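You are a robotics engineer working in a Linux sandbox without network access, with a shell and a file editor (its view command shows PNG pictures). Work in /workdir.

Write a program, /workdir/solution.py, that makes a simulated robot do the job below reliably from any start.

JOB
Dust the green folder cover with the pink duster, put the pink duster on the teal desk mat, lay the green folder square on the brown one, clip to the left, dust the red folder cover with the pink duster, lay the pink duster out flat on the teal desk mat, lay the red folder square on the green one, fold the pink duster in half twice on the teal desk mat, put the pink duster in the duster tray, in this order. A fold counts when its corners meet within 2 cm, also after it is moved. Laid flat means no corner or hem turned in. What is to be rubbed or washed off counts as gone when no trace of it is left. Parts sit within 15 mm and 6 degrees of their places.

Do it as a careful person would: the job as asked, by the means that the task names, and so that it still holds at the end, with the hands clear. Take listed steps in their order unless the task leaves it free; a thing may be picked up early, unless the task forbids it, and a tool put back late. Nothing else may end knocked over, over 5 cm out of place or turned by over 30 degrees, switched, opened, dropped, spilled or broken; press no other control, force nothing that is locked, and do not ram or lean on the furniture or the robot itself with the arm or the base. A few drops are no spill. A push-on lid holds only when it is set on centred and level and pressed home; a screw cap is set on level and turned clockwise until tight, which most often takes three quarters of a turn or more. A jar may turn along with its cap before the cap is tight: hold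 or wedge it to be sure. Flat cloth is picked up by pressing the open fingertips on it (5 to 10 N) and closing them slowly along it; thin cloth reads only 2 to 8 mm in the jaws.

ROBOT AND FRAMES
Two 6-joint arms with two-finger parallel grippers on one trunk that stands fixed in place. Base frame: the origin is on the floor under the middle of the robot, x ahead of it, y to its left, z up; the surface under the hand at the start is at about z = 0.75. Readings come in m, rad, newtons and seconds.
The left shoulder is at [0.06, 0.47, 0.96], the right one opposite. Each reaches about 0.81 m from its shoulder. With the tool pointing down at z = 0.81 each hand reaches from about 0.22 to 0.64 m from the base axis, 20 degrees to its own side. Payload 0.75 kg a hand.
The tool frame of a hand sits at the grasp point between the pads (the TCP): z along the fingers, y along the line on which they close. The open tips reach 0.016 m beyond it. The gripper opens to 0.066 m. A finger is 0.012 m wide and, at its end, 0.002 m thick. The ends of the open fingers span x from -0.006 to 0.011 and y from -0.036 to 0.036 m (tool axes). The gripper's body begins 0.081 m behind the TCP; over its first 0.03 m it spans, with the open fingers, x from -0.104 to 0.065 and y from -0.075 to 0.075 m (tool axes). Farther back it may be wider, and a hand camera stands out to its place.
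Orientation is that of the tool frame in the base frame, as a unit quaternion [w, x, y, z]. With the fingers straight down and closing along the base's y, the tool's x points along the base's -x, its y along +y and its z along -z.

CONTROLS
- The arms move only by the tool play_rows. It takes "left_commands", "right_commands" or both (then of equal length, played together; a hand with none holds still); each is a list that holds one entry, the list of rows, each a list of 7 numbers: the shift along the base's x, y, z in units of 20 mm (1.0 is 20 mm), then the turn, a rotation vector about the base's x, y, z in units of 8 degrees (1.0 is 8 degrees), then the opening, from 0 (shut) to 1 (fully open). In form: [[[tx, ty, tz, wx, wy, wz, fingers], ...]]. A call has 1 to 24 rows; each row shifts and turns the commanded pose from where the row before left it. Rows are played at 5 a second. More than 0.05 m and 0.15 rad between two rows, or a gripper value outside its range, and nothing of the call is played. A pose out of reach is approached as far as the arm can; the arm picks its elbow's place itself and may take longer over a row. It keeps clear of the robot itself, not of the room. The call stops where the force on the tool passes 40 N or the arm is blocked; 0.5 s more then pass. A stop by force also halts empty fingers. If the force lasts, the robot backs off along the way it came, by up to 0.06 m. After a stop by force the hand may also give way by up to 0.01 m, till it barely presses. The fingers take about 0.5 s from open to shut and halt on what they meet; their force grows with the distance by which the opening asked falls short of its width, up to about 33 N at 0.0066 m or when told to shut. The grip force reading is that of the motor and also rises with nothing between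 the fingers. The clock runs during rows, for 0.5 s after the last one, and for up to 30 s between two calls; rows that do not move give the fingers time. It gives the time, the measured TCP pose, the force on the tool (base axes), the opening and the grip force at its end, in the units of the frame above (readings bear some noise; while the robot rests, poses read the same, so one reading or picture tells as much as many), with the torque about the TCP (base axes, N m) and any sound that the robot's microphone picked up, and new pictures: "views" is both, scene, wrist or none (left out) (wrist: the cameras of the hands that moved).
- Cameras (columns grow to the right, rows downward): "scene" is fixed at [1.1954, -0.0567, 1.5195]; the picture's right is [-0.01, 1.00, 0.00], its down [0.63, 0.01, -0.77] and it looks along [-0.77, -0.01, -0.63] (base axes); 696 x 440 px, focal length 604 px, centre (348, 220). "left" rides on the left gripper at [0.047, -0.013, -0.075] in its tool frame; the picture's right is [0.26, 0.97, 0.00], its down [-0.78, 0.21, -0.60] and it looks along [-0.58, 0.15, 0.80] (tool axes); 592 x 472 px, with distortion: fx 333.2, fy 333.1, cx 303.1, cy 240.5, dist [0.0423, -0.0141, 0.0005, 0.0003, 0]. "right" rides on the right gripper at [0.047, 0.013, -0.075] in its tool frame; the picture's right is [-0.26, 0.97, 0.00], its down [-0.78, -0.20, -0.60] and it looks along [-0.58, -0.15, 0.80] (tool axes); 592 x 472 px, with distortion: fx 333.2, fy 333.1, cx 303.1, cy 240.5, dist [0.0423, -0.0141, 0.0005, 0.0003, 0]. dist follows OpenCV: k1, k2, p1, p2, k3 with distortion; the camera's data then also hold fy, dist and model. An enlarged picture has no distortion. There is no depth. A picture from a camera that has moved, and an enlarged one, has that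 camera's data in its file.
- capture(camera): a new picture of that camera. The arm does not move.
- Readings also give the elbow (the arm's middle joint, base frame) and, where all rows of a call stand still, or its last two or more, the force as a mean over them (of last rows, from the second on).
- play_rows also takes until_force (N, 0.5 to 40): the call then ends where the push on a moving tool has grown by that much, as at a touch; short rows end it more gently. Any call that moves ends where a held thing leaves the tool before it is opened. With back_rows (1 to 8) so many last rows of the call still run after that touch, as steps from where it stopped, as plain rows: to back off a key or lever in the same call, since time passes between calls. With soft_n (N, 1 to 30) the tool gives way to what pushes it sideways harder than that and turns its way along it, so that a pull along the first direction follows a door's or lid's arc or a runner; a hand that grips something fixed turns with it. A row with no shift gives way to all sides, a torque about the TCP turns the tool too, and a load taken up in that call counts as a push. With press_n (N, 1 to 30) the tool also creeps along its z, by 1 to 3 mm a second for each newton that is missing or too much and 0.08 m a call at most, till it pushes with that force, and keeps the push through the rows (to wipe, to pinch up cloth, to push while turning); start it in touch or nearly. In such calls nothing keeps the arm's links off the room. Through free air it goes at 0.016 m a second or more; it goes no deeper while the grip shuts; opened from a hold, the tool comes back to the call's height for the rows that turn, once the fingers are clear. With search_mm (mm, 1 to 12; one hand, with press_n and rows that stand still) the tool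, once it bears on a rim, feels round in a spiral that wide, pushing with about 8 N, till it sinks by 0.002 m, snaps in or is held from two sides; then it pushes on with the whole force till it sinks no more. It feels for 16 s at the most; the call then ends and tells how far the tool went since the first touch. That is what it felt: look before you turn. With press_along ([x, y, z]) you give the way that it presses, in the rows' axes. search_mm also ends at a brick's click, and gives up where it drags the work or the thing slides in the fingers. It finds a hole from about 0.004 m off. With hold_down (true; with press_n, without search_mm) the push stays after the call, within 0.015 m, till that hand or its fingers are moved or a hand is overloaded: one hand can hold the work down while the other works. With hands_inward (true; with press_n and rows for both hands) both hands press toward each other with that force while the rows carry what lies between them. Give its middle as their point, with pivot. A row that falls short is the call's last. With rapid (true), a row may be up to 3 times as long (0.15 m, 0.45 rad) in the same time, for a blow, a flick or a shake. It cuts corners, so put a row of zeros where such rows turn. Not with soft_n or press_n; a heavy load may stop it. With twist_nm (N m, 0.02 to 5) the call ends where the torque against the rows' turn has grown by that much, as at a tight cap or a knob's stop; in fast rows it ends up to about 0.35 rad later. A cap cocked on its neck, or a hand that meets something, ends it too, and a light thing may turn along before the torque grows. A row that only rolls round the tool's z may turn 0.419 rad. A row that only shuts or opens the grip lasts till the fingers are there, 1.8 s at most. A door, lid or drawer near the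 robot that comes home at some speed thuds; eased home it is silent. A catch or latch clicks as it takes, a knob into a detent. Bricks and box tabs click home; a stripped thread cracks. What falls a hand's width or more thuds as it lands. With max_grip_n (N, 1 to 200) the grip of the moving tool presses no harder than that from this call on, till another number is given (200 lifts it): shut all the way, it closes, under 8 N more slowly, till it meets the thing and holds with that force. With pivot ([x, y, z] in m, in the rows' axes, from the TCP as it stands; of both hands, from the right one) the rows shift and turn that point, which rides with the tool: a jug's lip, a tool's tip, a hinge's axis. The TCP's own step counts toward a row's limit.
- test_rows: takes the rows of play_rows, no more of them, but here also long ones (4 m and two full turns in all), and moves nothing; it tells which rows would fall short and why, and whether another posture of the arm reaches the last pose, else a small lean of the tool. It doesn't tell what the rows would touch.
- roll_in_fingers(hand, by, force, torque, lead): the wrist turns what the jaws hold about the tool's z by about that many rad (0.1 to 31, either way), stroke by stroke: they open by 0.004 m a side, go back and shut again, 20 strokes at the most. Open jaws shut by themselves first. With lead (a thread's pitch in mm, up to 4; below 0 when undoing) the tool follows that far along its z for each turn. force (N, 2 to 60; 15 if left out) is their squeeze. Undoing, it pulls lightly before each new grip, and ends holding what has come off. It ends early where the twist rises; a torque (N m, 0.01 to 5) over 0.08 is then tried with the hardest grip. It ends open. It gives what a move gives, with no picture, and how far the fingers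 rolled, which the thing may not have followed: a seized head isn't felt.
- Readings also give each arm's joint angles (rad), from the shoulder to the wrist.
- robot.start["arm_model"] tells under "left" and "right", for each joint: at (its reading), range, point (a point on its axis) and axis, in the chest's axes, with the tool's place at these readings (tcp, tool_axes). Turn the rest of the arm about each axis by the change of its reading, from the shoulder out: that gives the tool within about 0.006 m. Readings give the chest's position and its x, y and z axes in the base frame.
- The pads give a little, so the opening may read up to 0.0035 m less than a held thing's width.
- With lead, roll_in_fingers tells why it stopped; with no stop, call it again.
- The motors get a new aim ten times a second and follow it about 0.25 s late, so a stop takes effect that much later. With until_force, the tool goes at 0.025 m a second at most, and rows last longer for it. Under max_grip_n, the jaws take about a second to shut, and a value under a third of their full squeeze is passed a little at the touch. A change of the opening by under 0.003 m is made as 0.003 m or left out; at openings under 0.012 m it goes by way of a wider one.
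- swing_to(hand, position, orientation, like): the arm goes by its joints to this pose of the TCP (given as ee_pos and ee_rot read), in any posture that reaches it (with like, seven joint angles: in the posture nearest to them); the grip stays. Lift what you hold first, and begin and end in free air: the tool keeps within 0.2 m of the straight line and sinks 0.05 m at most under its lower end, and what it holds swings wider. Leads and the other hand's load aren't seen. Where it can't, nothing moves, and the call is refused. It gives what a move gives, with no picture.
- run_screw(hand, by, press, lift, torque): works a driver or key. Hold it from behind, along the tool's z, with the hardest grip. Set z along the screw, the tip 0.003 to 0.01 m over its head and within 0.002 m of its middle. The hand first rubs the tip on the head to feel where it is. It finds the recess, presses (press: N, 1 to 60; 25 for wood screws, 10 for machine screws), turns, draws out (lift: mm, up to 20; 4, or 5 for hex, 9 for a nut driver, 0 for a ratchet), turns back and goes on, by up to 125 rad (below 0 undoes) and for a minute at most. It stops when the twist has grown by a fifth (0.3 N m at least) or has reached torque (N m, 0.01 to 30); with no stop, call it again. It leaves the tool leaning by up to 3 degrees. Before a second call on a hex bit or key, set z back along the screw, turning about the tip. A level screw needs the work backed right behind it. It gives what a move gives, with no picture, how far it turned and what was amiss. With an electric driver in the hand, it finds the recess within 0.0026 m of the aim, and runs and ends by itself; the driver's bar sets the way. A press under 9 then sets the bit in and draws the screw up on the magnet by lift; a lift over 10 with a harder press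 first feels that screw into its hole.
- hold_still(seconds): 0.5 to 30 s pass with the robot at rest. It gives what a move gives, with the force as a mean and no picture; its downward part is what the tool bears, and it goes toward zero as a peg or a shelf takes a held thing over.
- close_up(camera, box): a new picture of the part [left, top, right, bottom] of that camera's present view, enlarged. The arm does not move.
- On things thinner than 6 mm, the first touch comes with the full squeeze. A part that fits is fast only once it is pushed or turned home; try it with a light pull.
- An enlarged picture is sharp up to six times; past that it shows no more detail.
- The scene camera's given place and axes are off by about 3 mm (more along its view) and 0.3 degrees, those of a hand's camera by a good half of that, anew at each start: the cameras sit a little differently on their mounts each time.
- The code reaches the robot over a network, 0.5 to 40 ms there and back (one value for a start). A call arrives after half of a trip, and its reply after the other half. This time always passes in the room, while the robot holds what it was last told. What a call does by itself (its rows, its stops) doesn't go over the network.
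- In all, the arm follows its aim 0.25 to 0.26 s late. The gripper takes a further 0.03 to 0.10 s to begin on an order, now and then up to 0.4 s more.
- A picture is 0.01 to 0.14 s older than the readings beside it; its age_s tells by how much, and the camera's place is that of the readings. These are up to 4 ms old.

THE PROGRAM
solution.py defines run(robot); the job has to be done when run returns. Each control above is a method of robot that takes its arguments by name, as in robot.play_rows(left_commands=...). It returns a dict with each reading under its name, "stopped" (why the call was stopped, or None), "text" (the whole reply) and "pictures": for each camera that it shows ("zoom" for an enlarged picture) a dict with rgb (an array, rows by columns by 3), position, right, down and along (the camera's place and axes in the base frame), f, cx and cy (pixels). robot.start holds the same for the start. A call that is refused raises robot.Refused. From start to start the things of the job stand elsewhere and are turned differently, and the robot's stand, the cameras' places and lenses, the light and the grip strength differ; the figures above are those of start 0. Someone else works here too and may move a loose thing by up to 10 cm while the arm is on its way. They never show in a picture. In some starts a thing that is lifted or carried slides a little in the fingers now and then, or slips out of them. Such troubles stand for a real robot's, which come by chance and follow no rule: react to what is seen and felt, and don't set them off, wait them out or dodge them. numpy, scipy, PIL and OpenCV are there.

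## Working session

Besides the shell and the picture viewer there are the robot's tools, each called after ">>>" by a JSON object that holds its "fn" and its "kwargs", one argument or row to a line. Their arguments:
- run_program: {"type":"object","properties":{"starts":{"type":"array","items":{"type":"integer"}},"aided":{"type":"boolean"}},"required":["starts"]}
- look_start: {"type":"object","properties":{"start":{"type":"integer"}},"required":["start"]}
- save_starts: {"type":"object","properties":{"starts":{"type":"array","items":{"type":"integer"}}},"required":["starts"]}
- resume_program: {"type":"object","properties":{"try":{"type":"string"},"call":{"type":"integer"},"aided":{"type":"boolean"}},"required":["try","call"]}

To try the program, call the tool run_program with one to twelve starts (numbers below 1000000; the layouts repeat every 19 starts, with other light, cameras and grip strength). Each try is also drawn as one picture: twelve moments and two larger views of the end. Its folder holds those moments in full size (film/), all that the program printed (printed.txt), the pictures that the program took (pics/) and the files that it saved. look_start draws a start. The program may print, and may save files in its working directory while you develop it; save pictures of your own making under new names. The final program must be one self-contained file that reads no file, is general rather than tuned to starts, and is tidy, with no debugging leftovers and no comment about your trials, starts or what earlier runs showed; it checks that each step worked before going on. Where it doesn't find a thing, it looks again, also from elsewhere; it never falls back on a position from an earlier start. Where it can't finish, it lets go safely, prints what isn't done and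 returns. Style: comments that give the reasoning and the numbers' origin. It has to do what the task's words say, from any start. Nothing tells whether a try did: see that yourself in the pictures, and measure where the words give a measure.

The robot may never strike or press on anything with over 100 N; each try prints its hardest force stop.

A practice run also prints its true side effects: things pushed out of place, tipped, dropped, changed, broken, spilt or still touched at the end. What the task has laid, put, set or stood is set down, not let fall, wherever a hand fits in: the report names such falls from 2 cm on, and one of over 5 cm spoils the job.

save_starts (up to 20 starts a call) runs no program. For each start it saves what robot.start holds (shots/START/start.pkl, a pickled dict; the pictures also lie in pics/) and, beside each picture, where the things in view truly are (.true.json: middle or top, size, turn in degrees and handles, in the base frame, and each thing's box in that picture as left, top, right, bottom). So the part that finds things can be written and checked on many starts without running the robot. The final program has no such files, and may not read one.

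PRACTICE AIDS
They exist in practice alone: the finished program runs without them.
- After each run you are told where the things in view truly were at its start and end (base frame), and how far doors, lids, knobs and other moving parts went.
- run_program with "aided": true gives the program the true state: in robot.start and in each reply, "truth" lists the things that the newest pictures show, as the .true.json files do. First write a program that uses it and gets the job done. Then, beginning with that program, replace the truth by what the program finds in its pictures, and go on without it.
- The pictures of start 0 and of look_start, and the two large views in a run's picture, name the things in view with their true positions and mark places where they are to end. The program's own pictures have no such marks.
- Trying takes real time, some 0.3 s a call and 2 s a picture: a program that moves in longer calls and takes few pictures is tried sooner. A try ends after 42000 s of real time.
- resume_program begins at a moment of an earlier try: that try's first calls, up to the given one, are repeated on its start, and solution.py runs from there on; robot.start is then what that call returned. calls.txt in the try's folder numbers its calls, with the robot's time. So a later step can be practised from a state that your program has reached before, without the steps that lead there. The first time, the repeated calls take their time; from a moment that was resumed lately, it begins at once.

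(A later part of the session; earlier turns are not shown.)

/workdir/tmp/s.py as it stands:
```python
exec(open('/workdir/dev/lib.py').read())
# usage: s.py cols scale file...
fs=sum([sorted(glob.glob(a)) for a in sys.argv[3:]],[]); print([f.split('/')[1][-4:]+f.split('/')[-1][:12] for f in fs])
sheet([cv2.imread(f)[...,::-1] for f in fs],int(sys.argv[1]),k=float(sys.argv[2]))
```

```bash
cd /workdir && sed -n 800,1117p dev/m_job.py
```

```text
    outward = at_height(point - direction * 0.030 - SHOULDER[hand.side], 0)
    rot = turn(np.cross(Z, unit(outward)), max(0.2 - np.linalg.norm(outward), 0) / (HAND + TIP)) @ rot
    play(hand.path().to(top + 0.11 * Z, rot, opening).to(top + 0.035 * Z, rot, step=0.025))
    steer((hand, top + 0.016 * Z, rot))
    steer((hand, top + 0.006 * Z, rot), step=0.008)
    feel_down(hand, 0.004, 3, 8)
    point = point + Z * (np.clip(hand.tip[2] - top[2], -0.007, 0.007) - 0.006)
    start = point - direction * 0.030
    play(hand.path().to(top + 0.04 * Z, step=0.025).to(at_height(start, top[2] + 0.034), step=0.025))
    steer((hand, start + 0.014 * Z, rot))
    steer((hand, start + 0.003 * Z + 0.008 * direction, rot), step=0.008)
    # The finger's side is 7 mm from its middle.
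    steer((hand, point - direction * 0.011, rot), step=0.010)
    if distance > 0.012:
        # Most of the way in one go: creeping along, a folder catches on the hinge seam of the one beneath.
        steer((hand, point + direction * (distance - 0.011), rot), step=0.025)
    steer((hand, point + direction * (distance - 0.007), rot), step=0.010)
    play(hand.path().by(-direction * 0.03 + 0.01 * Z, step=0.015).by(0.11 * Z))


class Folders:
    """Takes the folders off the tray and lays them on the stack."""

    def __init__(self, desk):
        self.desk, self.left, self.right = desk, desk.left, desk.right
        self.stack_top = self.beneath = self.tray = self.taken_from = None
        self.sloping = None                         # the right hand's bearings at a folder's tab
        self.slid = {"green": 0.0, "red": 0.0}      # how far each has been pushed out over what it lies on
        self.tray_drawn = self.dropped = False
        self.missed = {"green": 0, "red": 0}        # how often the jaws have not got it whole

    def push_spine(self, colour, folder, distance, hold_tray):
        """Push the folder to the right; returns where it then lies. The tray is light and goes along with
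        the red folder, which lies right on it, unless the right hand's lower fingertip stands against its wall."""
        _, rot, _ = tab_grip(folder, 0)
        pusher = pointing(np.degrees(folder.yaw) - 90)
        paths = [self.left.path().to(folder.at(-0.05, 0.15, 0.20), pusher, JAW)]
        wall = folder.at(-0.04, self.slid[colour] - FOLDER_SIZE[1] / 2 - TAB, -FOLDER_THICKNESS - 0.025)
        block = wall - 0.005 * folder.left + upper_side(rot) * JAW / 2
        if hold_tray:
            self.right.go_by(self.sloping or self.right.upright)
            away = (0.05 + self.slid[colour]) * folder.left
            paths.append(self.right.path().to(block - away - 0.04 * folder.left + 0.10 * Z, rot, JAW).to(block - away + 0.015 * Z, rot, step=0.025))
        play(*paths)
        if self.desk.has_moved(colour, folder):
            raise Failed(f"the {colour} folder was moved")
        if hold_tray:
            steer((self.right, block - 0.025 * folder.left + 0.003 * Z, rot))
            steer((self.right, block, rot), step=0.008)
        # A push slanted toward the robot, through the folder's middle, keeps it from drifting out of reach.
        spine = folder.at(0.014, FOLDER_SIZE[1] / 2)
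        push(self.left, spine, level(folder.middle - spine), distance, pusher, JAW)
        log("slid", at=folder) #D
        if hold_tray:
            play(self.right.path().by(-0.08 * folder.left + 0.008 * Z, step=0.015))
        park(self.left, self.right)
        return self.desk.find(colour, folder.middle[2], to_right(folder, distance))

    def slide_out(self, colour, folder):
        """Slide the folder until a finger fits under its tab and the right hand reaches there; returns where it
        then lies. At first the green one overhangs the red one by 28 mm, and the red one lies flush with the tray."""
        goal = min((0.046 if colour == "red" else 0.032) + 0.006 * self.missed[colour], 0.058)
        for farther in np.arange(0, 0.055, 0.002):
            if self.right.reaches(*tab_grip(to_right(folder, goal - self.slid[colour] + farther), 0)[:2]):
                break
        if colour == "green":
            # Its middle stays 3 cm inside the red one, so that it cannot tip.
            goal = min(goal + farther, 0.068)
        elif farther > 0.007 and not self.tray_drawn:
            # Pushed out farther, the red one would ride up the finger at the tray; so the tray first goes along.
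            folder, self.tray_drawn = self.push_spine(colour, folder, farther, False), True
        short = 0.0
        for _ in range(3):
            distance = goal - self.slid[colour]
            if distance < 0.007:
                break
            was, folder = folder, self.push_spine(colour, folder, distance + short, colour == "red")
            gained = np.clip(-was.local(folder.middle)[1], 0, distance + 0.03)
            self.slid[colour] += gained
            short = np.clip(short + distance - gained, 0, 0.010)
        return folder

    def take_bearings(self, colour, folder, doubt, reach):
        """Correct the right hand's readings by where its camera sees the folder.
        Sloping, the hand is up to 3 cm from where it would be by its upright bearings."""
        hand = self.right
        rotation, shift, support = fit_camera_to_folder(hand.view(), colour, folder, hand.tcp, doubt, reach)
        note("# bearings", support, mm(shift), np.degrees(Rotation.from_matrix(rotation).as_rotvec()).round(1)) #D
        keep("V1" if reach > 40 else "V2", hand.view(), dict(folder=folder.__dict__, colour=colour)) #D
        if support >= 80:
            hand.correct(rotation, shift)
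            self.sloping = hand.bearings

    def pick(self, colour, folder):
        """Take the folder by its tab, deeper after each miss, and lift it."""
        hand, aim = self.right, to_right(folder, -0.003 * self.missed[colour])
        tip, rot, snug = tab_grip(aim, 0)
        back = -rot[:, 2]
        hand.go_by(self.sloping or hand.upright)
        play(hand.path().to(tip + 0.11 * back + 0.07 * Z, rot, snug + 0.015), views="wrist")
        if self.desk.has_moved(colour, folder):
            raise Failed(f"the {colour} folder was moved")
        self.take_bearings(colour, folder, (0.012, 0.06), 70)
        play(hand.path().to(tip + 0.11 * back, rot, step=0.025), views="wrist")
        self.take_bearings(colour, folder, (0.004, 0.015), 16)
        steer((hand, tip + 0.065 * back, rot), step=0.015)
        steer((hand, tip + 0.02 * back, rot), step=0.012)
        steer((hand, tip, rot), step=0.010)
        log("tab", at=folder) #D
        path, lag = hand.path().to(grip=snug, rows=2), np.clip(hand.aim - hand.tip, -0.012, 0.012)
        for share in np.linspace(0, 1, 8)[1:]:
            tip, rot, snug = tab_grip(aim, share)
            path.to(tip + lag + 0.010 * Z, rot, snug - 0.004, step=0.015)
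        self.taken_from = folder
        play(path.to(grip=0).to(rows=3), max_grip_n=200)
        log("raised", at=folder) #D
        if not 0.009 < hand.width < 0.020:
            self.missed[colour] += 1
            raise Failed(f"the {colour} folder is not in the jaws")
        hand.holding = True
        play(hand.path().by(0.055 * Z - 0.015 * folder.left, step=0.02))

    def carry_over(self, place):
        tip, rot, _ = tab_grip(place, 1)
        play(self.right.path().to(at_height(tip, max(self.right.aim[2], tip[2] + 0.08)), rot, step=0.03))
        log("carried", at=place) #D

    def put(self, place):
        """Set the spine down first, then lower the tab, which ends overhanging, with the lower finger free.
        In this posture the hand may truly be 25 mm lower than it reads. So the jaws open wide enough for
        the lower finger to meet the desk before the upper one levers the folder up, and go down in steps."""
        hand = self.right
        tip, rot, _ = tab_grip(place, 1)
        steer((hand, tip + 0.04 * Z, rot), step=0.015)
        lag = np.clip(hand.aim - hand.tip, -0.012, 0.012)
        play(hand.path().to(tip + lag + 0.004 * Z, rot, step=0.008))
        hand.holding, self.taken_from = False, None
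        path = hand.path()
        for share in np.linspace(1, 0, 8)[1:]:
            tip, rot, snug = tab_grip(place, share)
            more = 0.014 * (1 - share)
            path.to(tip + lag + upper_side(rot) * more / 2 + 0.010 * Z, rot, snug + 0.006 + more, step=0.012)
        play(path)
        feel_down(hand, 0.006, 6, 6.5)
        log("lowered", at=place) #D
        path = hand.path().to(at_height(hand.aim, hand.tip[2] + 0.007), rows=2)
        play(path.by(-0.07 * place.left, step=0.012).by(0.10 * Z - 0.015 * place.left))
        park(hand)

    def put_back(self):
        """Lay the folder in the jaws down where it was taken from."""
        place = self.taken_from
        self.carry_over(place)
        self.put(place)

    def square(self, colour, onto, near):
        """Push the folder by its edges until it lies square on the one beneath; returns its pose."""
        under = self.beneath
        place = under.moved(0, 0, z=FOLDER_THICKNESS)
        folder = self.desk.find(colour, place.middle[2], near)
        extra = {}      # for each way of pushing, by how much it has fallen short
        for attempt in range(14):
            log("square", at=place) #D
            ahead, left, _ = folder.local(place.middle)
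            point, outward, dragged = self.desk.protrusion(onto, under)
            note("# protrudes", round(dragged * 1000), outward.round()) #D
            if dragged > 0.010 and attempt < 9:
                # It has taken the lower one along, which is pushed back.
                rot = pointing(np.degrees(under.yaw) + 90 * (abs(outward @ under.left) > 0.5))
                push(self.right, point, -outward, dragged, rot, 0.03, FOLDER_THICKNESS)
                folder = folder.moved(*(-outward * dragged)[:2])
                if outward @ under.left > 0.5 and left + dragged > 0.012:
                    # It has caught on the lower one's hinge seam, and needs a run-up to get over that.
                    push(self.right, folder.at(0, FOLDER_SIZE[1] / 2), -folder.left, 0.025, rot, JAW)
                    folder = to_right(folder, 0.025)
                park(self.right)
                folder = self.desk.find(colour, place.middle[2], folder)
                continue
            twist = place.yaw - folder.yaw
            if np.hypot(ahead, left) > 0.13:
                raise Failed(f"the {colour} folder is not on the stack")
            # Well inside the 15 mm and 6 degrees allowed, which leaves room for the camera's error.
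            slack = 1.0 if attempt < 4 else 1.6
            if np.hypot(ahead, left) < 0.006 * slack and abs(twist) < np.radians(2.4) * slack:
                return folder
            if abs(ahead) > abs(left) + 0.12 * abs(twist):
                way, direction = ("ahead", np.sign(ahead)), np.sign(ahead) * folder.ahead
                point, distance = folder.middle - direction * FOLDER_SIZE[0] / 2, abs(ahead)
                rot, opening = pointing(np.degrees(folder.yaw)), JAW
            else:
                # A push off the middle turns the folder; 0.027 m2 is its gyration about the pushed edge.
                # The step at the tab's end is avoided.
                station = np.clip(0.027 * twist / (left or 1e-6), -0.14, 0.14)
                station = max(station, 0.016) if station > -0.004 else min(station, -0.024)
                distance = left + station * twist
                way, direction = ("left", np.sign(distance)), np.sign(distance) * folder.left
                tab = TAB if station < 0 < distance else 0.0
                point, distance = folder.at(station, 0) - direction * (FOLDER_SIZE[1] / 2 + tab), abs(distance)
                rot, opening = pointing(np.degrees(folder.yaw) + 90), 0.0
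            push(self.right, point, direction, max(distance + extra.get(way, 0), 0.001), rot, opening)
            park(self.right)
            pushed, folder = folder.local(point), self.desk.find(colour, place.middle[2], folder.moved(*(direction * distance)[:2]))
            extra[way] = extra.get(way, 0) + np.clip(distance - (folder.at(*pushed) - point) @ direction, -0.005, 0.005)
        raise Failed(f"the {colour} folder does not lie square")

    def stack(self, colour, height, onto, onto_height):
        """Lay the folder on the top of the stack. Called again, it goes on from where the folder then is."""
        if self.stack_top is None:
            self.stack_top = self.desk.find(onto, onto_height, self.desk.mat.moved(0, -0.335))
        folder = self.desk.find(colour, height)
        if np.linalg.norm((folder.middle - self.stack_top.middle)[:2]) > 0.15:
            if self.tray is None:
                self.tray = to_right(folder, -0.012)
            # Only on the tray is there room for a finger beneath it.
            if self.dropped and folder.middle[1] < self.tray.middle[1] - 0.15:
                raise Failed(f"the {colour} folder has fallen where it cannot be picked up")
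            folder = self.slide_out(colour, folder)
            self.stack_top = self.desk.find(onto, onto_height, self.stack_top)
            self.pick(colour, folder)
            self.carry_over(self.beside_stack())
            # The carried folder hides and shades much of the stack, so only a large move is believed.
            self.stack_top = self.desk.follow(onto, self.stack_top, 0.025)
            self.put(self.beside_stack())
        # The bottom of the stack may stay where it is now; a folder that has shifted on it is pushed back.
        self.beneath = self.desk.follow(onto, self.stack_top, 0.008 if onto == "brown" else 0.030)
        self.stack_top = self.square(colour, onto, to_right(self.beneath, OVERHANG))

    def keep_square(self):
        """Square the stack again if its top has been knocked askew since it was laid."""
        was = self.stack_top
        now = self.desk.find("red", was.middle[2], was)
        if np.linalg.norm(now.middle - was.middle) < 0.008 and abs(now.yaw - was.yaw) < np.radians(3):
            return
        # If the stack has moved as a whole, nothing shows under its top, and it is left alone.
        for depth, colour in enumerate(("green", "brown"), 1):
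            if self.desk.protrusion(colour, now.moved(0, 0, z=-depth * FOLDER_THICKNESS))[2] > 0.010:
                self.stack_top = self.square("red", "green", now)
                return

    def replace_tray(self):
        """If the tray has gone along with the red folder, draw it back by a wall, with the fingers inside it."""
        for _ in range(4):
            tray = self.desk.find("pale", TRAY_TOP, self.tray)
            off = tray.local(self.tray.middle)[:2]
            log("tray", at=tray) #D
            if np.linalg.norm(off) < 0.030 and off[1] < 0.025:
                return
            axis = np.abs(off).argmax()
            direction = np.sign(off[axis]) * tray.axes[:, axis]
            wall, rot = tray.middle + direction * (TRAY_SIZE[axis] / 2 - 0.004), pointing(np.degrees(tray.yaw) - 90 * axis)
            push(self.left, wall, direction, min(abs(off[axis]) - 0.010, 0.06), rot, JAW, feel=-0.03)
            park(self.left)

    def beside_stack(self):
        return to_right(self.stack_top.moved(0, 0, z=FOLDER_THICKNESS), OVERHANG)


# ----------------------------------------------------------------------------- the job

# The tops of the folders: brown on another one, red on the tray, and green on red.
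BROWN_TOP, RED_TOP, GREEN_TOP = TABLE_TOP + 2 * FOLDER_THICKNESS, TRAY_TOP + FOLDER_THICKNESS, TRAY_TOP + 2 * FOLDER_THICKNESS


def let_go_safely(duster, folders):
    """After a step has gone wrong: set down what is held and take the hands clear."""
    if folders.taken_from is not None and duster.right.holding:
        if duster.right.width > 0.009:
            folders.put_back()
        else:
            folders.dropped = True
    folders.taken_from = None
    duster.set_down()
    for hand in duster.hands:
        # A sloping hand may have a finger under a folder, so it draws back before it rises.
        sloping = hand.rot[2, 2] > -0.65
        path = hand.path().to(hand.tip + 0.006 * Z, grip=max(hand.grip, 0.05 if sloping else 0.03), rows=3)
        play(path.by(-0.07 * level(hand.rot[:, 2]) if sloping else 0.05 * Z, step=0.015))
    park(*duster.hands)


def run(robot):
    desk = Desk(robot, Hand(robot, LEFT), Hand(robot, RIGHT))
    duster, folders = Duster(desk), Folders(desk)
    G["job"] = duster #D
    steps = {
        "clear the view": lambda: park(*duster.hands),
        "find the desk mat": desk.find_mat,
        "dust the green cover": lambda: duster.dust("green", GREEN_TOP),
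        "put the duster on the mat": duster.lay_flat,
        "lay the green folder on the brown one": lambda: folders.stack("green", GREEN_TOP, "brown", BROWN_TOP),
        "dust the red cover": lambda: duster.dust("red", RED_TOP),
        "lay the duster out flat": duster.lay_flat,
        "lay the red folder on the green one": lambda: folders.stack("red", RED_TOP, "green", BROWN_TOP + FOLDER_THICKNESS),
        "put the tray back in its place": folders.replace_tray,
        "fold the duster twice": lambda: duster.fold_twice(folders.stack_top),
        "put the duster in the tray": lambda: duster.into_tray(folders.tray),
        "leave the stack square": folders.keep_square,
    }
    steps = choose(steps, duster, folders) #D
    for index, (name, step) in enumerate(steps.items()):
        for _ in range(3):
            note("###", name) #D
            try:
                step()
                break
            except (Failed, robot.Refused) as trouble:
                note(traceback.format_exc()) #D
                print(f"Could not {name}: {trouble}")
            for _ in range(3):
                try:
                    let_go_safely(duster, folders)
                    break
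                except (Failed, robot.Refused) as trouble:
                    print(f"While taking the hands clear: {trouble}")
        else:
            print("Not done: " + "; ".join(list(steps)[index:]) + ".")
            return
    print("Done.")
```

```bash
cd /workdir && cat dev/m_move.py dev/m_dbg.py
```

```text
# ----------------------------------------------------------------------------- moving

ROW_SHIFT, ROW_TURN = 0.020, np.radians(8)      # units of a row
MAX_SHIFT, MAX_TURN = 0.045, 0.14               # per row, just under the robot's limits
ROWS_PER_CALL = 24
EMPTY = 0.0007                                  # shut jaws read up to 0.3 mm when empty, 1.2 mm or more on cloth


class Failed(Exception):
    """A step did not come out as it should."""


class Slipped(Failed):
    pass


class Blocked(Failed):
    pass


def pointing(yaw=0.0, lean=0.0, toward=0.0):
    """Fingers down, closing along y turned by yaw, the tips leaning toward an azimuth (degrees)."""
    azimuth = np.radians(toward)
    axis = vec(np.sin(azimuth), -np.cos(azimuth), 0)
    return turn(axis, np.radians(lean)) @ turn(Z, np.radians(yaw)) @ DOWN


class Path:
    """Poses of the point between the fingertips, one for each row."""

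    def __init__(self, hand):
        self.hand, self.side = hand, hand.side
        self.tip, self.rot, self.grip = hand.aim, hand.aim_rot, hand.grip
        self.poses = []

    def to(self, tip=None, rot=None, grip=None, step=MAX_SHIFT, rows=1):
        tip = self.tip if tip is None else np.array(tip, float)
        rot = self.hand.within_reach(tip, self.rot if rot is None else rot)
        grip = self.grip if grip is None else grip
        shift, rotation = tip - self.tip, turn_between(self.rot, rot)
        rows = int(np.ceil(max(rows, np.linalg.norm(shift) / step, np.linalg.norm(rotation) / 0.11) - 1e-6))
        for share in np.arange(1, rows + 1) / rows:
            place = self.tip + share * shift
            self.poses.append((place, self.hand.within_reach(place, turn(rotation, share) @ self.rot),
                               self.grip + share * (grip - self.grip)))
        self.tip, self.rot, self.grip = tip, rot, grip
        return self

    def by(self, shift, **how):
        return self.to(self.tip + shift, **how)


class Hand:
    """One arm: where it is, and its aim, which the soft joints follow only roughly.
    Both are true poses, that is the readings corrected by the hand's tilt and shift."""

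    def __init__(self, robot, side):
        self.robot, self.side = robot, side
        self.tilt, self.shift, self.gain = np.eye(3), np.zeros(3), 1.0
        self.upright = self.bearings        # as last found with the fingers down
        self.calibrated = self.holding = False
        # The hand waits where it hides nothing from the scene camera: in front of the trunk,
        # or out to its side if that camera looks over the robot's shoulder.
        from_behind = robot.start["pictures"]["scene"]["position"][0] < 0.15
        x, y, z, yaw = (0.26, 0.62, 1.05, 30) if from_behind else (0.16, 0.22, 1.02, -70)
        outward = 1 if side == LEFT else -1
        self.park, self.park_rot, self.park_joints = vec(x, y * outward, z), pointing(yaw * outward), None
        self.read(robot.start)
        self.aim, self.aim_rot, self.grip = self.tip, self.rot, min(self.width, JAW)

    def read(self, reply):
        w, x, y, z = reply[self.side + "_ee_rot"]
        self.rot = self.tilt @ Rotation.from_quat([x, y, z, w]).as_matrix()
        self.tip = reply[self.side + "_ee_pos"] + self.shift + TIP * self.rot[:, 2]
        self.picture = reply.get("pictures", {}).get(self.side)
        self.force = np.array(reply.get(self.side + "_mean force") or reply[self.side + "_force"])
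        self.width, self.joints = reply[self.side + "_gripper_width"], np.array(reply[self.side + "_joint angles"])

    @property
    def tcp(self):
        return self.tip - TIP * self.rot[:, 2]

    @property
    def bearings(self):
        return self.tilt, self.shift

    def view(self):
        """What the hand's camera sees now."""
        if self.picture is None:
            self.picture = self.robot.capture(camera=self.side)["pictures"][self.side]
        return View(self.picture, self.gain, self.side).corrected(self.tilt, self.tcp - self.shift, self.shift)

    def correct(self, rotation, shift):
        """Take note that the hand truly stands turned about its TCP and shifted by this much more."""
        self.tip = self.tip + shift + TIP * (rotation @ self.rot - self.rot)[:, 2]
        self.aim = self.aim + shift + TIP * (rotation @ self.aim_rot - self.aim_rot)[:, 2]
        self.rot, self.aim_rot = rotation @ self.rot, rotation @ self.aim_rot
        self.tilt, self.shift = rotation @ self.tilt, self.shift + shift

    def go_by(self, bearings):
        """Take up corrections that were found earlier."""
        tilt, shift = bearings
        self.correct(turn(turn_between(self.tilt, tilt), 1), shift - self.shift)

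    def reaches(self, tip, rot):
        """Whether the pose is within reach, with enough to spare for aiming beyond it."""
        return spare_reach(tip - (TIP + HAND) * rot[:, 2] - SHOULDER[self.side]) > 0.013

    def within_reach(self, tip, rot, axis=None, margin=0.0):
        """The orientation, leant outward (about axis, if given) no more than reaching the tip needs."""
        to_tip = tip - self.shift - SHOULDER[self.side]
        best = np.cross(rot[:, 2], to_tip)
        axis = unit(best) if axis is None else unit(axis) * np.sign(axis @ best)
        leant = Rotation.from_rotvec(np.outer(np.radians(np.arange(0, 75, 0.5)), axis)).as_matrix() @ rot
        spare = spare_reach(to_tip - TIP * leant[:, :, 2] - HAND * leant[:, :, 2] @ self.tilt)
        good = np.flatnonzero(spare >= margin)
        return leant[good[0] if len(good) else spare.argmax()]

    def path(self):
        return Path(self)

    def rows(self, poses):
        rows, tcp, rot = [], self.aim - TIP * self.aim_rot[:, 2], self.aim_rot
        for tip, next_rot, grip in poses:
            shift, rotation = tip - TIP * next_rot[:, 2] - tcp, turn_between(rot, next_rot)
            shift *= min(1, 0.0499 / max(np.linalg.norm(shift), 1e-9))
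            rotation *= min(1, 0.149 / max(np.linalg.norm(rotation), 1e-9))
            rows.append([*(shift / ROW_SHIFT).tolist(), *(rotation @ self.tilt / ROW_TURN).tolist(), float(np.clip(grip / JAW, 0, 1))])
            tcp, rot = tcp + shift, turn(rotation, 1) @ rot
        return rows, tcp + TIP * rot[:, 2], rot

    def settle(self):
        """At the parking place: after a stop the aim is only roughly known, and the wrist may have
        flipped over. A swing by the joints to the same pose puts both right."""
        if self.park_joints is None:
            self.park_joints = self.joints
        if np.linalg.norm(self.tip - self.park) > 0.011 or np.abs(self.joints - self.park_joints).max() > 0.4:
            x, y, z, w = Rotation.from_matrix(self.tilt.T @ self.park_rot).as_quat().tolist()
            position = self.park - TIP * self.park_rot[:, 2] - self.shift
            reply = self.robot.swing_to(hand=self.side, position=position.tolist(), orientation=[w, x, y, z], like=self.park_joints.tolist())
            self.read(reply)
            self.aim, self.aim_rot = self.park, self.park_rot
            trace(self, reply, {}) #D


def play(*paths, **options):
    """Follow the paths of one or both hands together. Goes on past a row that falls short of reach and
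    past a shift of the load in the jaws; raises Slipped at a lost load and Blocked at any other stop."""
    length = max(len(path.poses) for path in paths)
    for path in paths:
        path.poses += [(path.tip, path.rot, path.grip)] * (length - len(path.poses))
    done = 0
    while done < length:
        count = min(ROWS_PER_CALL, length - done)
        commands = {path.side + "_commands": [path.hand.rows(path.poses[done:done + count])[0]] for path in paths}
        # Pictures are wanted only at the end.
        wanted = {name: value for name, value in options.items() if name != "views" or done + count == length}
        reply = paths[0].hand.robot.play_rows(**commands, **wanted)
        stop = reply["stopped"] or ""
        short = dict(re.findall(r"(left|right) hand out of reach.*?row (\d+)", reply["text"]))
        count = min(count, max(map(int, [*short.values(), *re.findall(r"row (\d+)", stop)[:1]]), default=count)) or 1
        for path in paths:
            hand = path.hand
            hand.read(reply)
            aim = hand.rows(path.poses[done:done + count])[1:]
            hand.aim, hand.aim_rot = (hand.tip, hand.rot) if stop or hand.side in short else aim
            hand.grip = path.poses[done + count - 1][2]
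            if stop and "press_n" in options:
                # The press has found its own height; going back to the planned one would add to it.
                path.poses = [(at_height(tip, hand.tip[2]), rot, grip) for tip, rot, grip in path.poses]
            trace(hand, reply, options) #D
        done += count
        if any(path.hand.holding and path.hand.width < EMPTY for path in paths):
            raise Slipped("what was held slipped out of the fingers")
        if stop and "left the tool" not in stop:
            raise Blocked(stop)


def in_step(*moves, step=MAX_SHIFT, rows=1):
    """Extend several paths, each given as (path, tip, rot), so that they arrive together."""
    for path, tip, rot in moves:
        rot = path.hand.within_reach(tip, path.rot if rot is None else rot)
        rows = max(rows, np.linalg.norm(tip - path.tip) / step, np.linalg.norm(turn_between(path.rot, rot)) / 0.11)
    for path, tip, rot in moves:
        path.to(tip, rot, rows=rows)


def steer(*goals, step=0.012, **options):
    """Move hands to goals, each (hand, tip, rot), aiming beyond them by as much as they now lag."""
    moves = [(hand.path(), tip + np.clip(hand.aim - hand.tip, -0.025, 0.025), hand.aim_rot @ hand.rot.T @ rot)
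             for hand, tip, rot in goals]
    in_step(*moves, step=step)
    play(*[path for path, _, _ in moves], **options)


def feel_down(hand, step, steps, force):
    """Go down step by step until the hand bears that force. The arm gives from 0.2 to 1 mm for each newton,
    and going down, the joints' friction reads as up to 5 N."""
    for _ in range(steps):
        if hand.force[2] > force:
            break
        play(hand.path().by(-step * Z))


def travel(ends, offsets, step=0.025, **options):
    """Move hands together along the same offsets from their ends, each (hand, tip, rot)."""
    paths = [hand.path() for hand, _, _ in ends]
    for offset in offsets:
        in_step(*[(path, tip + offset, rot) for path, (_, tip, rot) in zip(paths, ends)], step=step)
    play(*paths, **options)


import time, pickle, sys, traceback
from collections import namedtuple
Goal=namedtuple('Goal','hand tip')
np.set_printoptions(precision=4,suppress=True,linewidth=200)
LOG=[]; G={}
def note(*a):
    with open('trace.txt','a') as f: print(*[str(x).replace(', ',' ') for x in a],file=f)
def mm(v): return np.round(np.asarray(v)*1000).astype(int).tolist()
def aided(): return 'truth' in G['job'].desk.robot.start
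def trace(h,l,options):
    s=h.side
    f=sys._getframe(2)
    while f.f_code.co_name in('to','by','play','steer','travel','go','rub_along'): f=f.f_back
    extra=(l['stopped'] or '')[:90]+' '.join(x.replace('approached as far as the arm can','')[:140] for x in l['text'].split('\n') if 'reach' in x or 'sound' in x or 'heard' in x)
    q=l[s+'_joint angles']
    note(f"{sys._getframe(1).f_code.co_name=='settle' and 'SWING ' or ''}{f.f_code.co_name[:10]}:{f.f_lineno} t={l['time_s']:.1f} {s[0]} {mm(h.tip)} e={mm(h.tip-h.aim)} ln={np.degrees(np.arccos(np.clip(-h.rot[2,2],-1,1))):.0f} F={np.round(h.force).astype(int).tolist()} w={h.width*1000:.1f} g={l[s+'_grasp_force']:.0f} {'q4=%.1f'%q[4] if abs(q[4])>1.7 else ''} {extra}")
def keep(tag,view,things):
    """saves a view with the truth, for offline tests"""
    n=G['n']=G.get('n',0)+1; v=copy.copy(view); name=f'v{n:03d}_{tag.split()[0]}_{view.hand or "scene"}'
    cv2.imwrite(name+'.png',np.clip(view.rgb[...,::-1],0,255).astype('u1')); v.rgb=None
    pickle.dump(dict(view=v.__dict__,truth=things,mat=G['job'].desk.mat and G['job'].desk.mat.__dict__,hands={h.side:(h.tip,h.rot,h.width) for h in G['job'].hands}),open(name+'.pkl','wb'))
def truth_now(tag,at=None,half=.22):
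    j=G['job']; at=at or j.desk.mat; save=tag.split()[0] in('laid','carried','lowered','strip','dragged','fold2','wall','end','slid','raised','square','tab')
    if not(aided() or save): return {}
    r=j.desk.robot.close_up(camera='scene',box=j.desk.whole.box([at.at(u,v,w) for u in(-half,half) for v in(-half,half) for w in(0,.06)]))
    G['things']=T={t['name']:t for t in r.get('truth',[]) if 'centre' in t}
    if save: keep(tag,View(r['pictures']['zoom'],j.desk.gain),T)
    if 'own_corners' in T.get('pink duster',{}): G['o']=np.array(T['pink duster']['own_corners'])
    if 'teal desk mat' in T and j.desk.mat is not None and at is j.desk.mat and 'bias' not in G: G['bias']=(j.desk.mat.middle-T['teal desk mat']['centre'])*[1,1,0]; note('# bias',mm(G['bias']))
    return T
def show_cloth(tag,T):
    if 'own_corners' in T.get('pink duster',{}):
        o=G['o']; t=T['pink duster']; g=max(np.linalg.norm((a-b)[:2]) for a in o for b in o)
        note('##',tag,mm(o),t['lies_open'],t['top_z'],f'gap={g*1000:.0f}' if g<.1 else '')
def log(tag,bites=(),at=None,wrist=False,cloth=False):
    j=G['job']
    for b in bites: note('# off',tag,b.hand.side,mm(b.hand.tip-b.tip),'w',round(b.hand.width*1000,1))
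    if tag in('down','low','lifted','shut') and len(bites)>1: return
    T=truth_now(tag,at)
    for h in ([b.hand for b in bites] or [h for h in j.hands if h.holding] if wrist is True else wrist or []): keep(tag,h.view(),T)
    if at is None or cloth: show_cloth(tag,T)
    if at is not None and T:
        note('##',tag,*[f"{n[:5] if 'folder' in n else 'tray'}{mm(t['centre'])}{t['yaw']+90:.0f}/{t['tilt']}" for n,t in T.items() if 'yaw' in t and (n.endswith('folder') or 'duster tray' in n) and np.linalg.norm(np.array(t['centre'])[:2]-at.middle[:2])<.15])
def note_corners(tag,corners,which,fresh=True):
    if fresh:
        T=truth_now(tag); show_cloth(tag.split()[0],T)
        if tag in('wrist','bottom'):
            for h in G['job'].hands: keep(tag,h.view(),T)
    if 'o' in G: note('# err',tag,*[None if c is None else mm((c-G['o'][k]-G.get('bias',0))[:2]) for c,k in zip(corners,which)])
    else: note('# at',tag,*[None if c is None else mm(c[:2]) for c in corners])
def note_find(desk,how,colour,pose,share):
    note('## find',how,colour,mm(pose.middle),round(np.degrees(pose.yaw),1),round(share,2))
def inspect(j,hand,corner,across,seen):
    T=truth_now('inspect',Pose(*corner,0)); show_cloth('inspect',T); ahead=np.cross(across,Z); T['packet']=corner,across
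    keep('inspectA',hand.view(),T); note('# seen',None if seen is None else mm([(seen-corner)@ahead,(seen-corner)@across]),'across',across[:2].round(3),'corner',mm(corner[:2]-G.get('bias',np.zeros(3))[:2]))
def note_dust(dusty,before,after):
    note('# dust total med',round(np.nanmedian(dusty-after),3),'hidden',np.isnan(dusty-after).sum(),'low',[(i//6,i%6,int((dusty-after)[i]*1000)) for i in np.flatnonzero(dusty-after<.05).tolist()][:14],
         'changed',[(i//6,i%6,int((before-after)[i]*1000)) for i in np.flatnonzero(before-after>.012).tolist()][:14])
def choose(steps,duster,folders): return steps
KEYS={(444,249):0,(444,271):1,(463,272):2,(436,216):3,(386,151):4,(399,188):5,(411,171):6,(458,252):7,(439,227):8,(451,164):9,(385,102):10,(504,257):11,(481,257):12,(499,256):13,(402,167):14,(439,226):15,(424,273):16,(491,262):17,(459,271):18}
def layout(robot):
    g=[t for t in robot.start['truth'] if t['name']=='green folder' and 'centre' in t][0]['centre']
    return min(KEYS.items(),key=lambda e:np.hypot(e[0][0]-g[0]*1000,e[0][1]-g[1]*1000))[1]
```

```bash
cd /workdir && cat tmp/ft.py && python tmp/ft.py 024 025 | head -90; cat dev/x5.py dev/x4.py dev/build2.sh; ls runs | tail -15; ls runs/026_start8028 | head -20
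```

```text
import re,glob,sys,numpy as np
rows=[]
for run in sys.argv[1:]:
  for f in sorted(glob.glob(f'runs/{run}_*/trace.txt')):
    t=open(f).read(); L=t.split('### fold the duster twice')
    if len(L)<2: continue
    T='\n'.join(L[1:]); a=re.findall(r'across \[\s*(\S+)\s+(\S+)\s*\] corner \[(.*)\]',T)
    if not a: continue
    c=np.array(a[0][:2],float); R=np.array([[c[1],-c[0]],c]); S={}
    for m in re.finditer(r'^## (\w+) (\[\[.*\]\])',T,re.M):
        S[m[1]]=np.array([[int(x) for x in r.split()] for r in re.findall(r'\[([-\d ]+)\]',m[2])])
    if not all(k in S for k in('fold1','inspect','end')): continue
    seen=re.findall(r'# seen \[(.*?)\]',T); w=re.findall(r'# off lifted (\w+) .* w (\S+)',T)
    def rel(o,Q): return ' '.join('%3d %3d,'%tuple(np.round(Q@(o[i]-o[2])[:2])) for i in(1,0,3))+' g%2d'%max(np.linalg.norm((a-b)[:2]) for a in o for b in o)
    o=S['fold1']; f1='%3d %3d,%3d %3d'%(*np.round(R@(o[0]-o[3])[:2]),*np.round(R@(o[1]-o[2])[:2]))
    print(f[14:18],'%2d'%(int(f[14:18])%19),'y%3d'%np.degrees(np.arctan2(R[0,1],R[0,0])),'|',f1,'| w',w[-2][1],'seen%7s'%seen[-1],len(seen),'|',rel(S['inspect'],R),'| w%4s'%w[-1][1],'|',rel(S['wall'],np.eye(2))[-3:] if 'wall' in S else '','|',rel(S['end'],np.eye(2)))
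7012  1 y 19 |  -3 -18, -3 -11 | w 6.1 seen  -8 11 1 |   3  -6,  -5   0,  -2   6, g13 | w11.8 | g14 |   9  -9,   2   5,   4  13, g22
7013  2 y 17 |  -1 -14, -1 -10 | w 4.3 seen    3 8 1 |   1  -3,   6   0,   5   9, g13 | w10.1 | g14 |   3  -2,   8   6,   7  15, g17
7015  4 y  2 |  -2 -16, -1 -13 | w 4.6 seen    2 0 1 |   4  -3,   3  -6,   1   9, g15 | w 9.2 | g13 |   4  -3,   7  -7,  10   8, g15
7018  7 y 18 |  -3 -17,  0 -15 | w 4.2 seen   -1 1 1 |   1 -10,  -2 -11,   3  -2, g11 | w 9.1 | g15 |   7 -12,   4 -16,   5  -4, g16
7019  8 y 19 |  -5 -12, -2 -11 | w 4.1 seen   -2 1 1 |   2  -5,  -2  -8,   3   5, g14 | w 8.5 | g13 |   3  -3,   1  -8,   1   6, g14
7021 10 y  4 |  -2 -15, -3 -10 | w 4.1 seen   -5 2 1 |   0  -6,  -3  -5,   1   0, g 6 | w 9.1 | g11 |   3 -10,   0  -7,   4   0, g10
7022 11 y 19 |  -1 -13, -1 -11 | w 4.2 seen   -2 4 1 |   2  -5,   1  -4,   7   7, g13 | w11.4 | g10 |   4  -2,   2   0,   3  13, g15
7023 12 y 16 | -10 -17,  0 -12 | w 6.2 seen    1 4 1 |   1  -3,   0  -1,   8   6, g11 | w13.6 | g11 |   2  -2,   3   2,   6  13, g15
7024 13 y 19 |  -7 -10, -3 -11 | w 4.0 seen  -7 -2 1 |  -1  -7,  -4  -5,   1   5, g12 | w 8.8 | g12 |   3  -7,   1  -5,   3   6, g13
7025 14 y  0 |  -5 -10, -7  -9 | w 6.1 seen   2 -7 1 |  -5  -6,  -5 -11,  -2  -3, g12 | w 8.7 | g16 |  -1  -8,  -1 -17,   4  -8, g17
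7028 17 y 16 |  -5 -12, -1 -11 | w 4.0 seen    0 5 1 |   1 -10,   6 -11,  12  -5, g13 | w 8.8 | g13 |   2  -8,   6 -11,  14  -2, g14
7029 18 y 19 |  -7 -13, -5 -13 | w 4.6 seen  -5 -3 1 |  -2 -11,  -4 -14,   1  -3, g15 | w 9.1 | g16 |   4  -9,   4 -12,   2   2, g14
7011  0 y 17 | -13 -13,  0 -14 | w 4.3 seen   -8 0 1 |   2  -7,  -6 -11,   5   0, g15 | w 9.3 | g15 |   4  -8,  -5 -11,   2   2, g14
7016  5 y 11 |  -6 -11, -1 -10 | w 4.3 seen   -1 0 1 |   1  -3,  -2  -4,   3  10, g14 | w 8.9 | g 9 |   1  -1,   0  -4,   7   9, g14
7020  9 y  2 |   2  -9,  0 -10 | w 4.3 seen    4 3 1 |   0  -3,   4  -2,   4   7, g10 | w 8.4 | g10 |   1  -2,   6  -2,   6  10, g13
7026 15 y  9 |   5  -5, -6  -5 | w 4.4 seen  12 -7 1 |  -3   2,  13 -10,   6   5, g20 | w 8.5 | g20 |   0   0,  15 -10,  11   6, g18
7027 16 y 17 |  -8  -9, -6  -8 | w 4.1 seen  1 -10 1 |  -3  -4,  -1  -7,   3   4, g12 | w 8.4 | g14 |   0 -11,   2 -14,   6  -2, g14
7040 10 y  3 |  -6 -13, -5 -13 | w 4.5 seen   2 -8 1 |  -2  -3,   2 -12,  -4   5, g18 | w 9.0 | g21 |  -1  -2,   2 -17,  -4   0, g18
7041 11 y 18 |   2 -11,  0 -13 | w 4.2 seen  -3 -1 1 |   1  -7,   3 -10,   3  -1, g10 | w 9.0 | g13 |   4  -9,   6 -15,   4  -2, g16
7043 13 y 18 |  -2  -7, -2 -10 | w 4.3 seen  6 -11 1 |   3  -8,   9  -9,   7  11, g20 | w 7.9 | g22 |   2 -11,   9 -11,   2  15, g26
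7048 18 y 19 |  -8 -16,  0 -11 | w 4.1 seen    1 4 1 |   1 -12,   4 -11,  12  -3, g13 | w 9.1 | g14 |   4 -10,   7  -9,  13   2, g15


def choose(steps,duster,folders):
    steps={a:b for a,b in steps.items() if not a.startswith('dust') and a not in('put the duster on the mat','lay the duster out flat')}
    def cal():
        hover(duster.corner_bites(duster.desk.duster_outline()[0],BITE,9)); [duster.calibrate(h) for h in duster.hands]; park(*duster.hands)
    S=list(steps.items()); steps=dict(S[:2]+[('cal',cal)]+S[2:])
    return steps

#!/bin/sh
cd /workdir; cat dev/m_kin.py dev/m_move.py dev/m_see.py dev/m_dbg.py dev/m_job.py dev/$1.py > solution.py; python -m py_compile solution.py
025_start7041
025_start7043
025_start7048
026_start8019
026_start8020
026_start8021
026_start8022
026_start8024
026_start8025
026_start8026
026_start8027
026_start8028
026_start8030
026_start8032
026_start8035
calls.txt
film
film.png
pics
printed.txt
solution.py
trace.txt
v001_wrist_left.pkl
v001_wrist_left.png
v002_wrist_right.pkl
v002_wrist_right.png
v003_cover_scene.pkl
v003_cover_scene.png
v004_cover_scene.pkl
v004_cover_scene.png
v005_cover_scene.pkl
v005_cover_scene.png
v006_laid_scene.pkl
v006_laid_scene.png
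v007_slid_scene.pkl
```

```bash
cd /workdir && ls runs/026_start8028 | grep -v '^v0'; tail -5 runs/026_start8028/printed.txt | cut -c1-600; for s in 8028 8030 8032 8019; do grep -E '# seen|gap seen|off lifted' runs/026_start$s/trace.txt | tail -4; done; ls runs/026_start8028 | tail -8; ls runs/026_start8028/film
```

```text
calls.txt
film
film.png
pics
printed.txt
solution.py
trace.txt
Done.
# off lifted right [-2 -38 26] w 4.6
# seen [0 -7] across [-0.013  1.   ] corner [309 -220]
# gap seen 16
# off lifted left [11 -36 24] w 9.4
# off lifted right [1 -35 24] w 5.8
# seen [-5 0] across [-0.282  0.959] corner [380 -194]
# gap seen 10
# off lifted left [18 -35 31] w 8.8
# gap seen 23
# seen [1 -8] across [-0.027  1.   ] corner [276 -154]
# gap seen 16
# off lifted left [8 -31 30] w 9.0
# off lifted right [2 -36 16] w 5.7
# seen [-13 6] across [-0.315  0.949] corner [386 -208]
# gap seen 20
# off lifted left [15 -29 27] w 8.7
v050_low_left.pkl
v050_low_left.png
v051_wall_scene.pkl
v051_wall_scene.png
v052_let_left.pkl
v052_let_left.png
v053_end_scene.pkl
v053_end_scene.png
00_0s.png
01_29s.png
02_66s.png
03_96s.png
04_141s.png
05_183s.png
06_239s.png
07_320s.png
08_431s.png
09_478s.png
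10_546s.png
11_601s.png
```

```bash
cd /workdir && python tmp/s.py 4 0.8 "runs/026_start8028/v05[23]*.png" "runs/026_start8030/*let_left.png" "runs/026_start8030/*end_scene.png" "runs/026_start8032/*let_left.png" "runs/026_start8032/*end_scene.png" "runs/026_start8019/*let_left.png" "runs/026_start8019/*end_scene.png"
```

```text
['8028v052_let_lef', '8028v053_end_sce', '8030v056_let_lef', '8030v057_end_sce', '8032v050_let_lef', '8032v051_end_sce', '8019v053_let_lef', '8019v054_end_sce']
```

View /workdir/tmp/a.png

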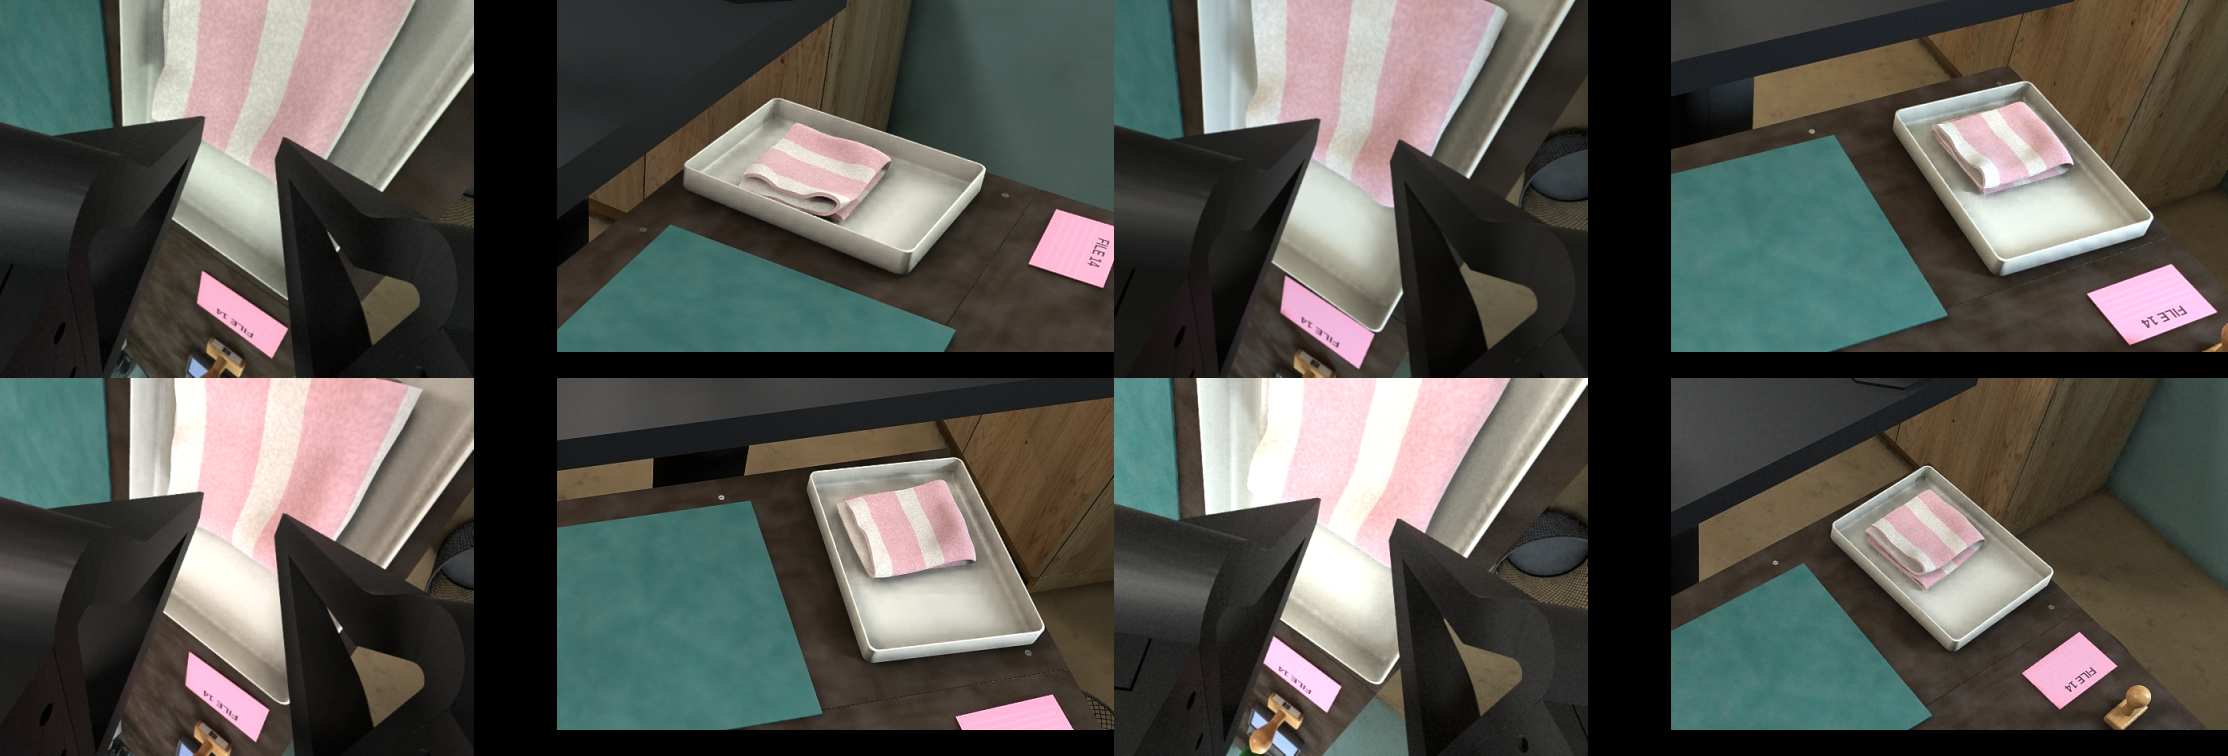

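```bash
cd /workdir && python - <<'E'
import cv2,glob,numpy as np
out=[]
for s,(x,y) in {'8028':(325,215),'8030':(400,165),'8032':(435,190),'8019':(320,190)}.items():
    im=cv2.imread(glob.glob(f'runs/026_start{s}/*end_scene.png')[0]); c=im[y-100:y+100,x-125:x+125]; out.append(cv2.resize(c,None,fx=3.2,fy=3.2,interpolation=cv2.INTER_CUBIC))
cv2.imwrite('tmp/a.png',np.vstack([np.hstack(out[:2]),np.hstack(out[2:])]))
E
ls runs/025_start7043 | tail -8; grep -n -A40 '### put the duster in the tray' runs/025_start7043/trace.txt | cut -c1-220
```

```text
v057_low_left.pkl
v057_low_left.png
v058_wall_scene.pkl
v058_wall_scene.png
v059_let_left.pkl
v059_let_left.png
v060_end_scene.pkl
v060_end_scene.png
784:### put the duster in the tray
785-## find from_scene pale [496 279 785] -2.9 0.91
786-hover:887 t=794.4 l [438 -62 873] e=[-3 0 -3] ln=24 F=[0 -2 3] w=65.5 g=0  
787-# cal left 69 [-4 2 -1] [-0.   0.7  0.2]
788-# spine 1 0.95
789-## spine [[462 -210 770] [456 -211 761] [451 -204 758] [454 -191 775]] 0.28 0.8 gap=21
790-pinch:893 t=795.7 l [465 -48 806] e=[-5 3 -9] ln=24 F=[-11 13 2] w=49.9 g=0  
791-# off low left [-5 3 41] w 49.9
792-## low [[462 -210 770] [456 -211 761] [451 -204 758] [454 -191 775]] 0.28 0.8 gap=21
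793-pinch:895 t=796.7 l [473 -52 793] e=[-2 1 -3] ln=27 F=[1 -1 3] w=49.9 g=0  
794-pinch:896 t=798.1 l [471 -49 768] e=[-1 3 -3] ln=27 F=[1 -1 2] w=49.9 g=0  
795-# off down left [1 2 3] w 49.9
796-## down [[462 -210 770] [456 -211 761] [451 -204 758] [454 -190 775]] 0.28 0.8 gap=22
797-pinch:901 t=800.8 l [491 -77 765] e=[8 8 -6] ln=32 F=[-4 8 10] w=8.7 g=22  
798-# off shut left [21 -26 0] w 8.7
799-## shut [[462 -211 769] [456 -212 761] [451 -204 757] [452 -191 774]] 0.23 0.798 gap=22
800-pinch:906 t=802.2 l [490 -79 783] e=[-5 9 -27] ln=32 F=[7 -10 -5] w=7.9 g=22  
801-# off lifted left [20 -29 18] w 7.9
802-## lifted [[462 -212 769] [456 -213 761] [451 -204 757] [453 -193 774]] 0.23 0.805 gap=21
803-# moved? pale [0 0 0] 0.92
804-into_tray:1387 t=805.3 l [478 160 823] e=[-2 1 -7] ln=24 F=[8 -6 -3] w=7.9 g=22  
805-## wall [[405 54 769] [399 56 761] [398 66 757] [405 76 774]] 0.22 0.847 gap=22
806-## wall tray[496 270 767]-3/0
807-into_tray:1391 t=808.0 l [485 270 803] e=[-1 -2 8] ln=33 F=[1 0 3] w=7.8 g=21  
808-## in1 [[402 170 785] [396 168 777] [394 177 760] [396 193 777]] 0.22 0.823 gap=25
809-## in1 tray[496 270 767]-3/0
810-into_tray:1394 t=809.4 l [486 288 778] e=[-2 -3 8] ln=34 F=[1 -2 4] w=7.8 g=22  
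811-into_tray:1394 t=810.8 l [490 326 776] e=[-1 -2 7] ln=34 F=[2 -2 2] w=7.8 g=21  
812-## in [[409 204 771] [402 203 760] [401 214 758] [403 230 774]] 0.25 0.795 gap=27
813-## in tray[496 270 767]-3/0
814-let_go:914 t=813.0 l [484 341 861] e=[-8 -2 -6] ln=33 F=[0 -1 -5] w=29.5 g=0  
815-## let [[410 203 770] [403 203 760] [401 214 758] [403 229 774]] 0.26 0.792 gap=27
816-## let tray[496 270 767]-3/0
817-park:703 t=817.2 l [162 223 1026] e=[2 3 6] ln=1 F=[-2 7 -4] w=66.0 g=0  
818-## end [[410 203 770] [403 203 760] [401 214 758] [403 229 774]] 0.26 0.792 gap=27
819-## end tray[496 270 767]-3/0
820-# pink [0.42 0.45]
821-### leave the stack square
822-## find from_scene red [529 -421 806] -1.6 0.97
```

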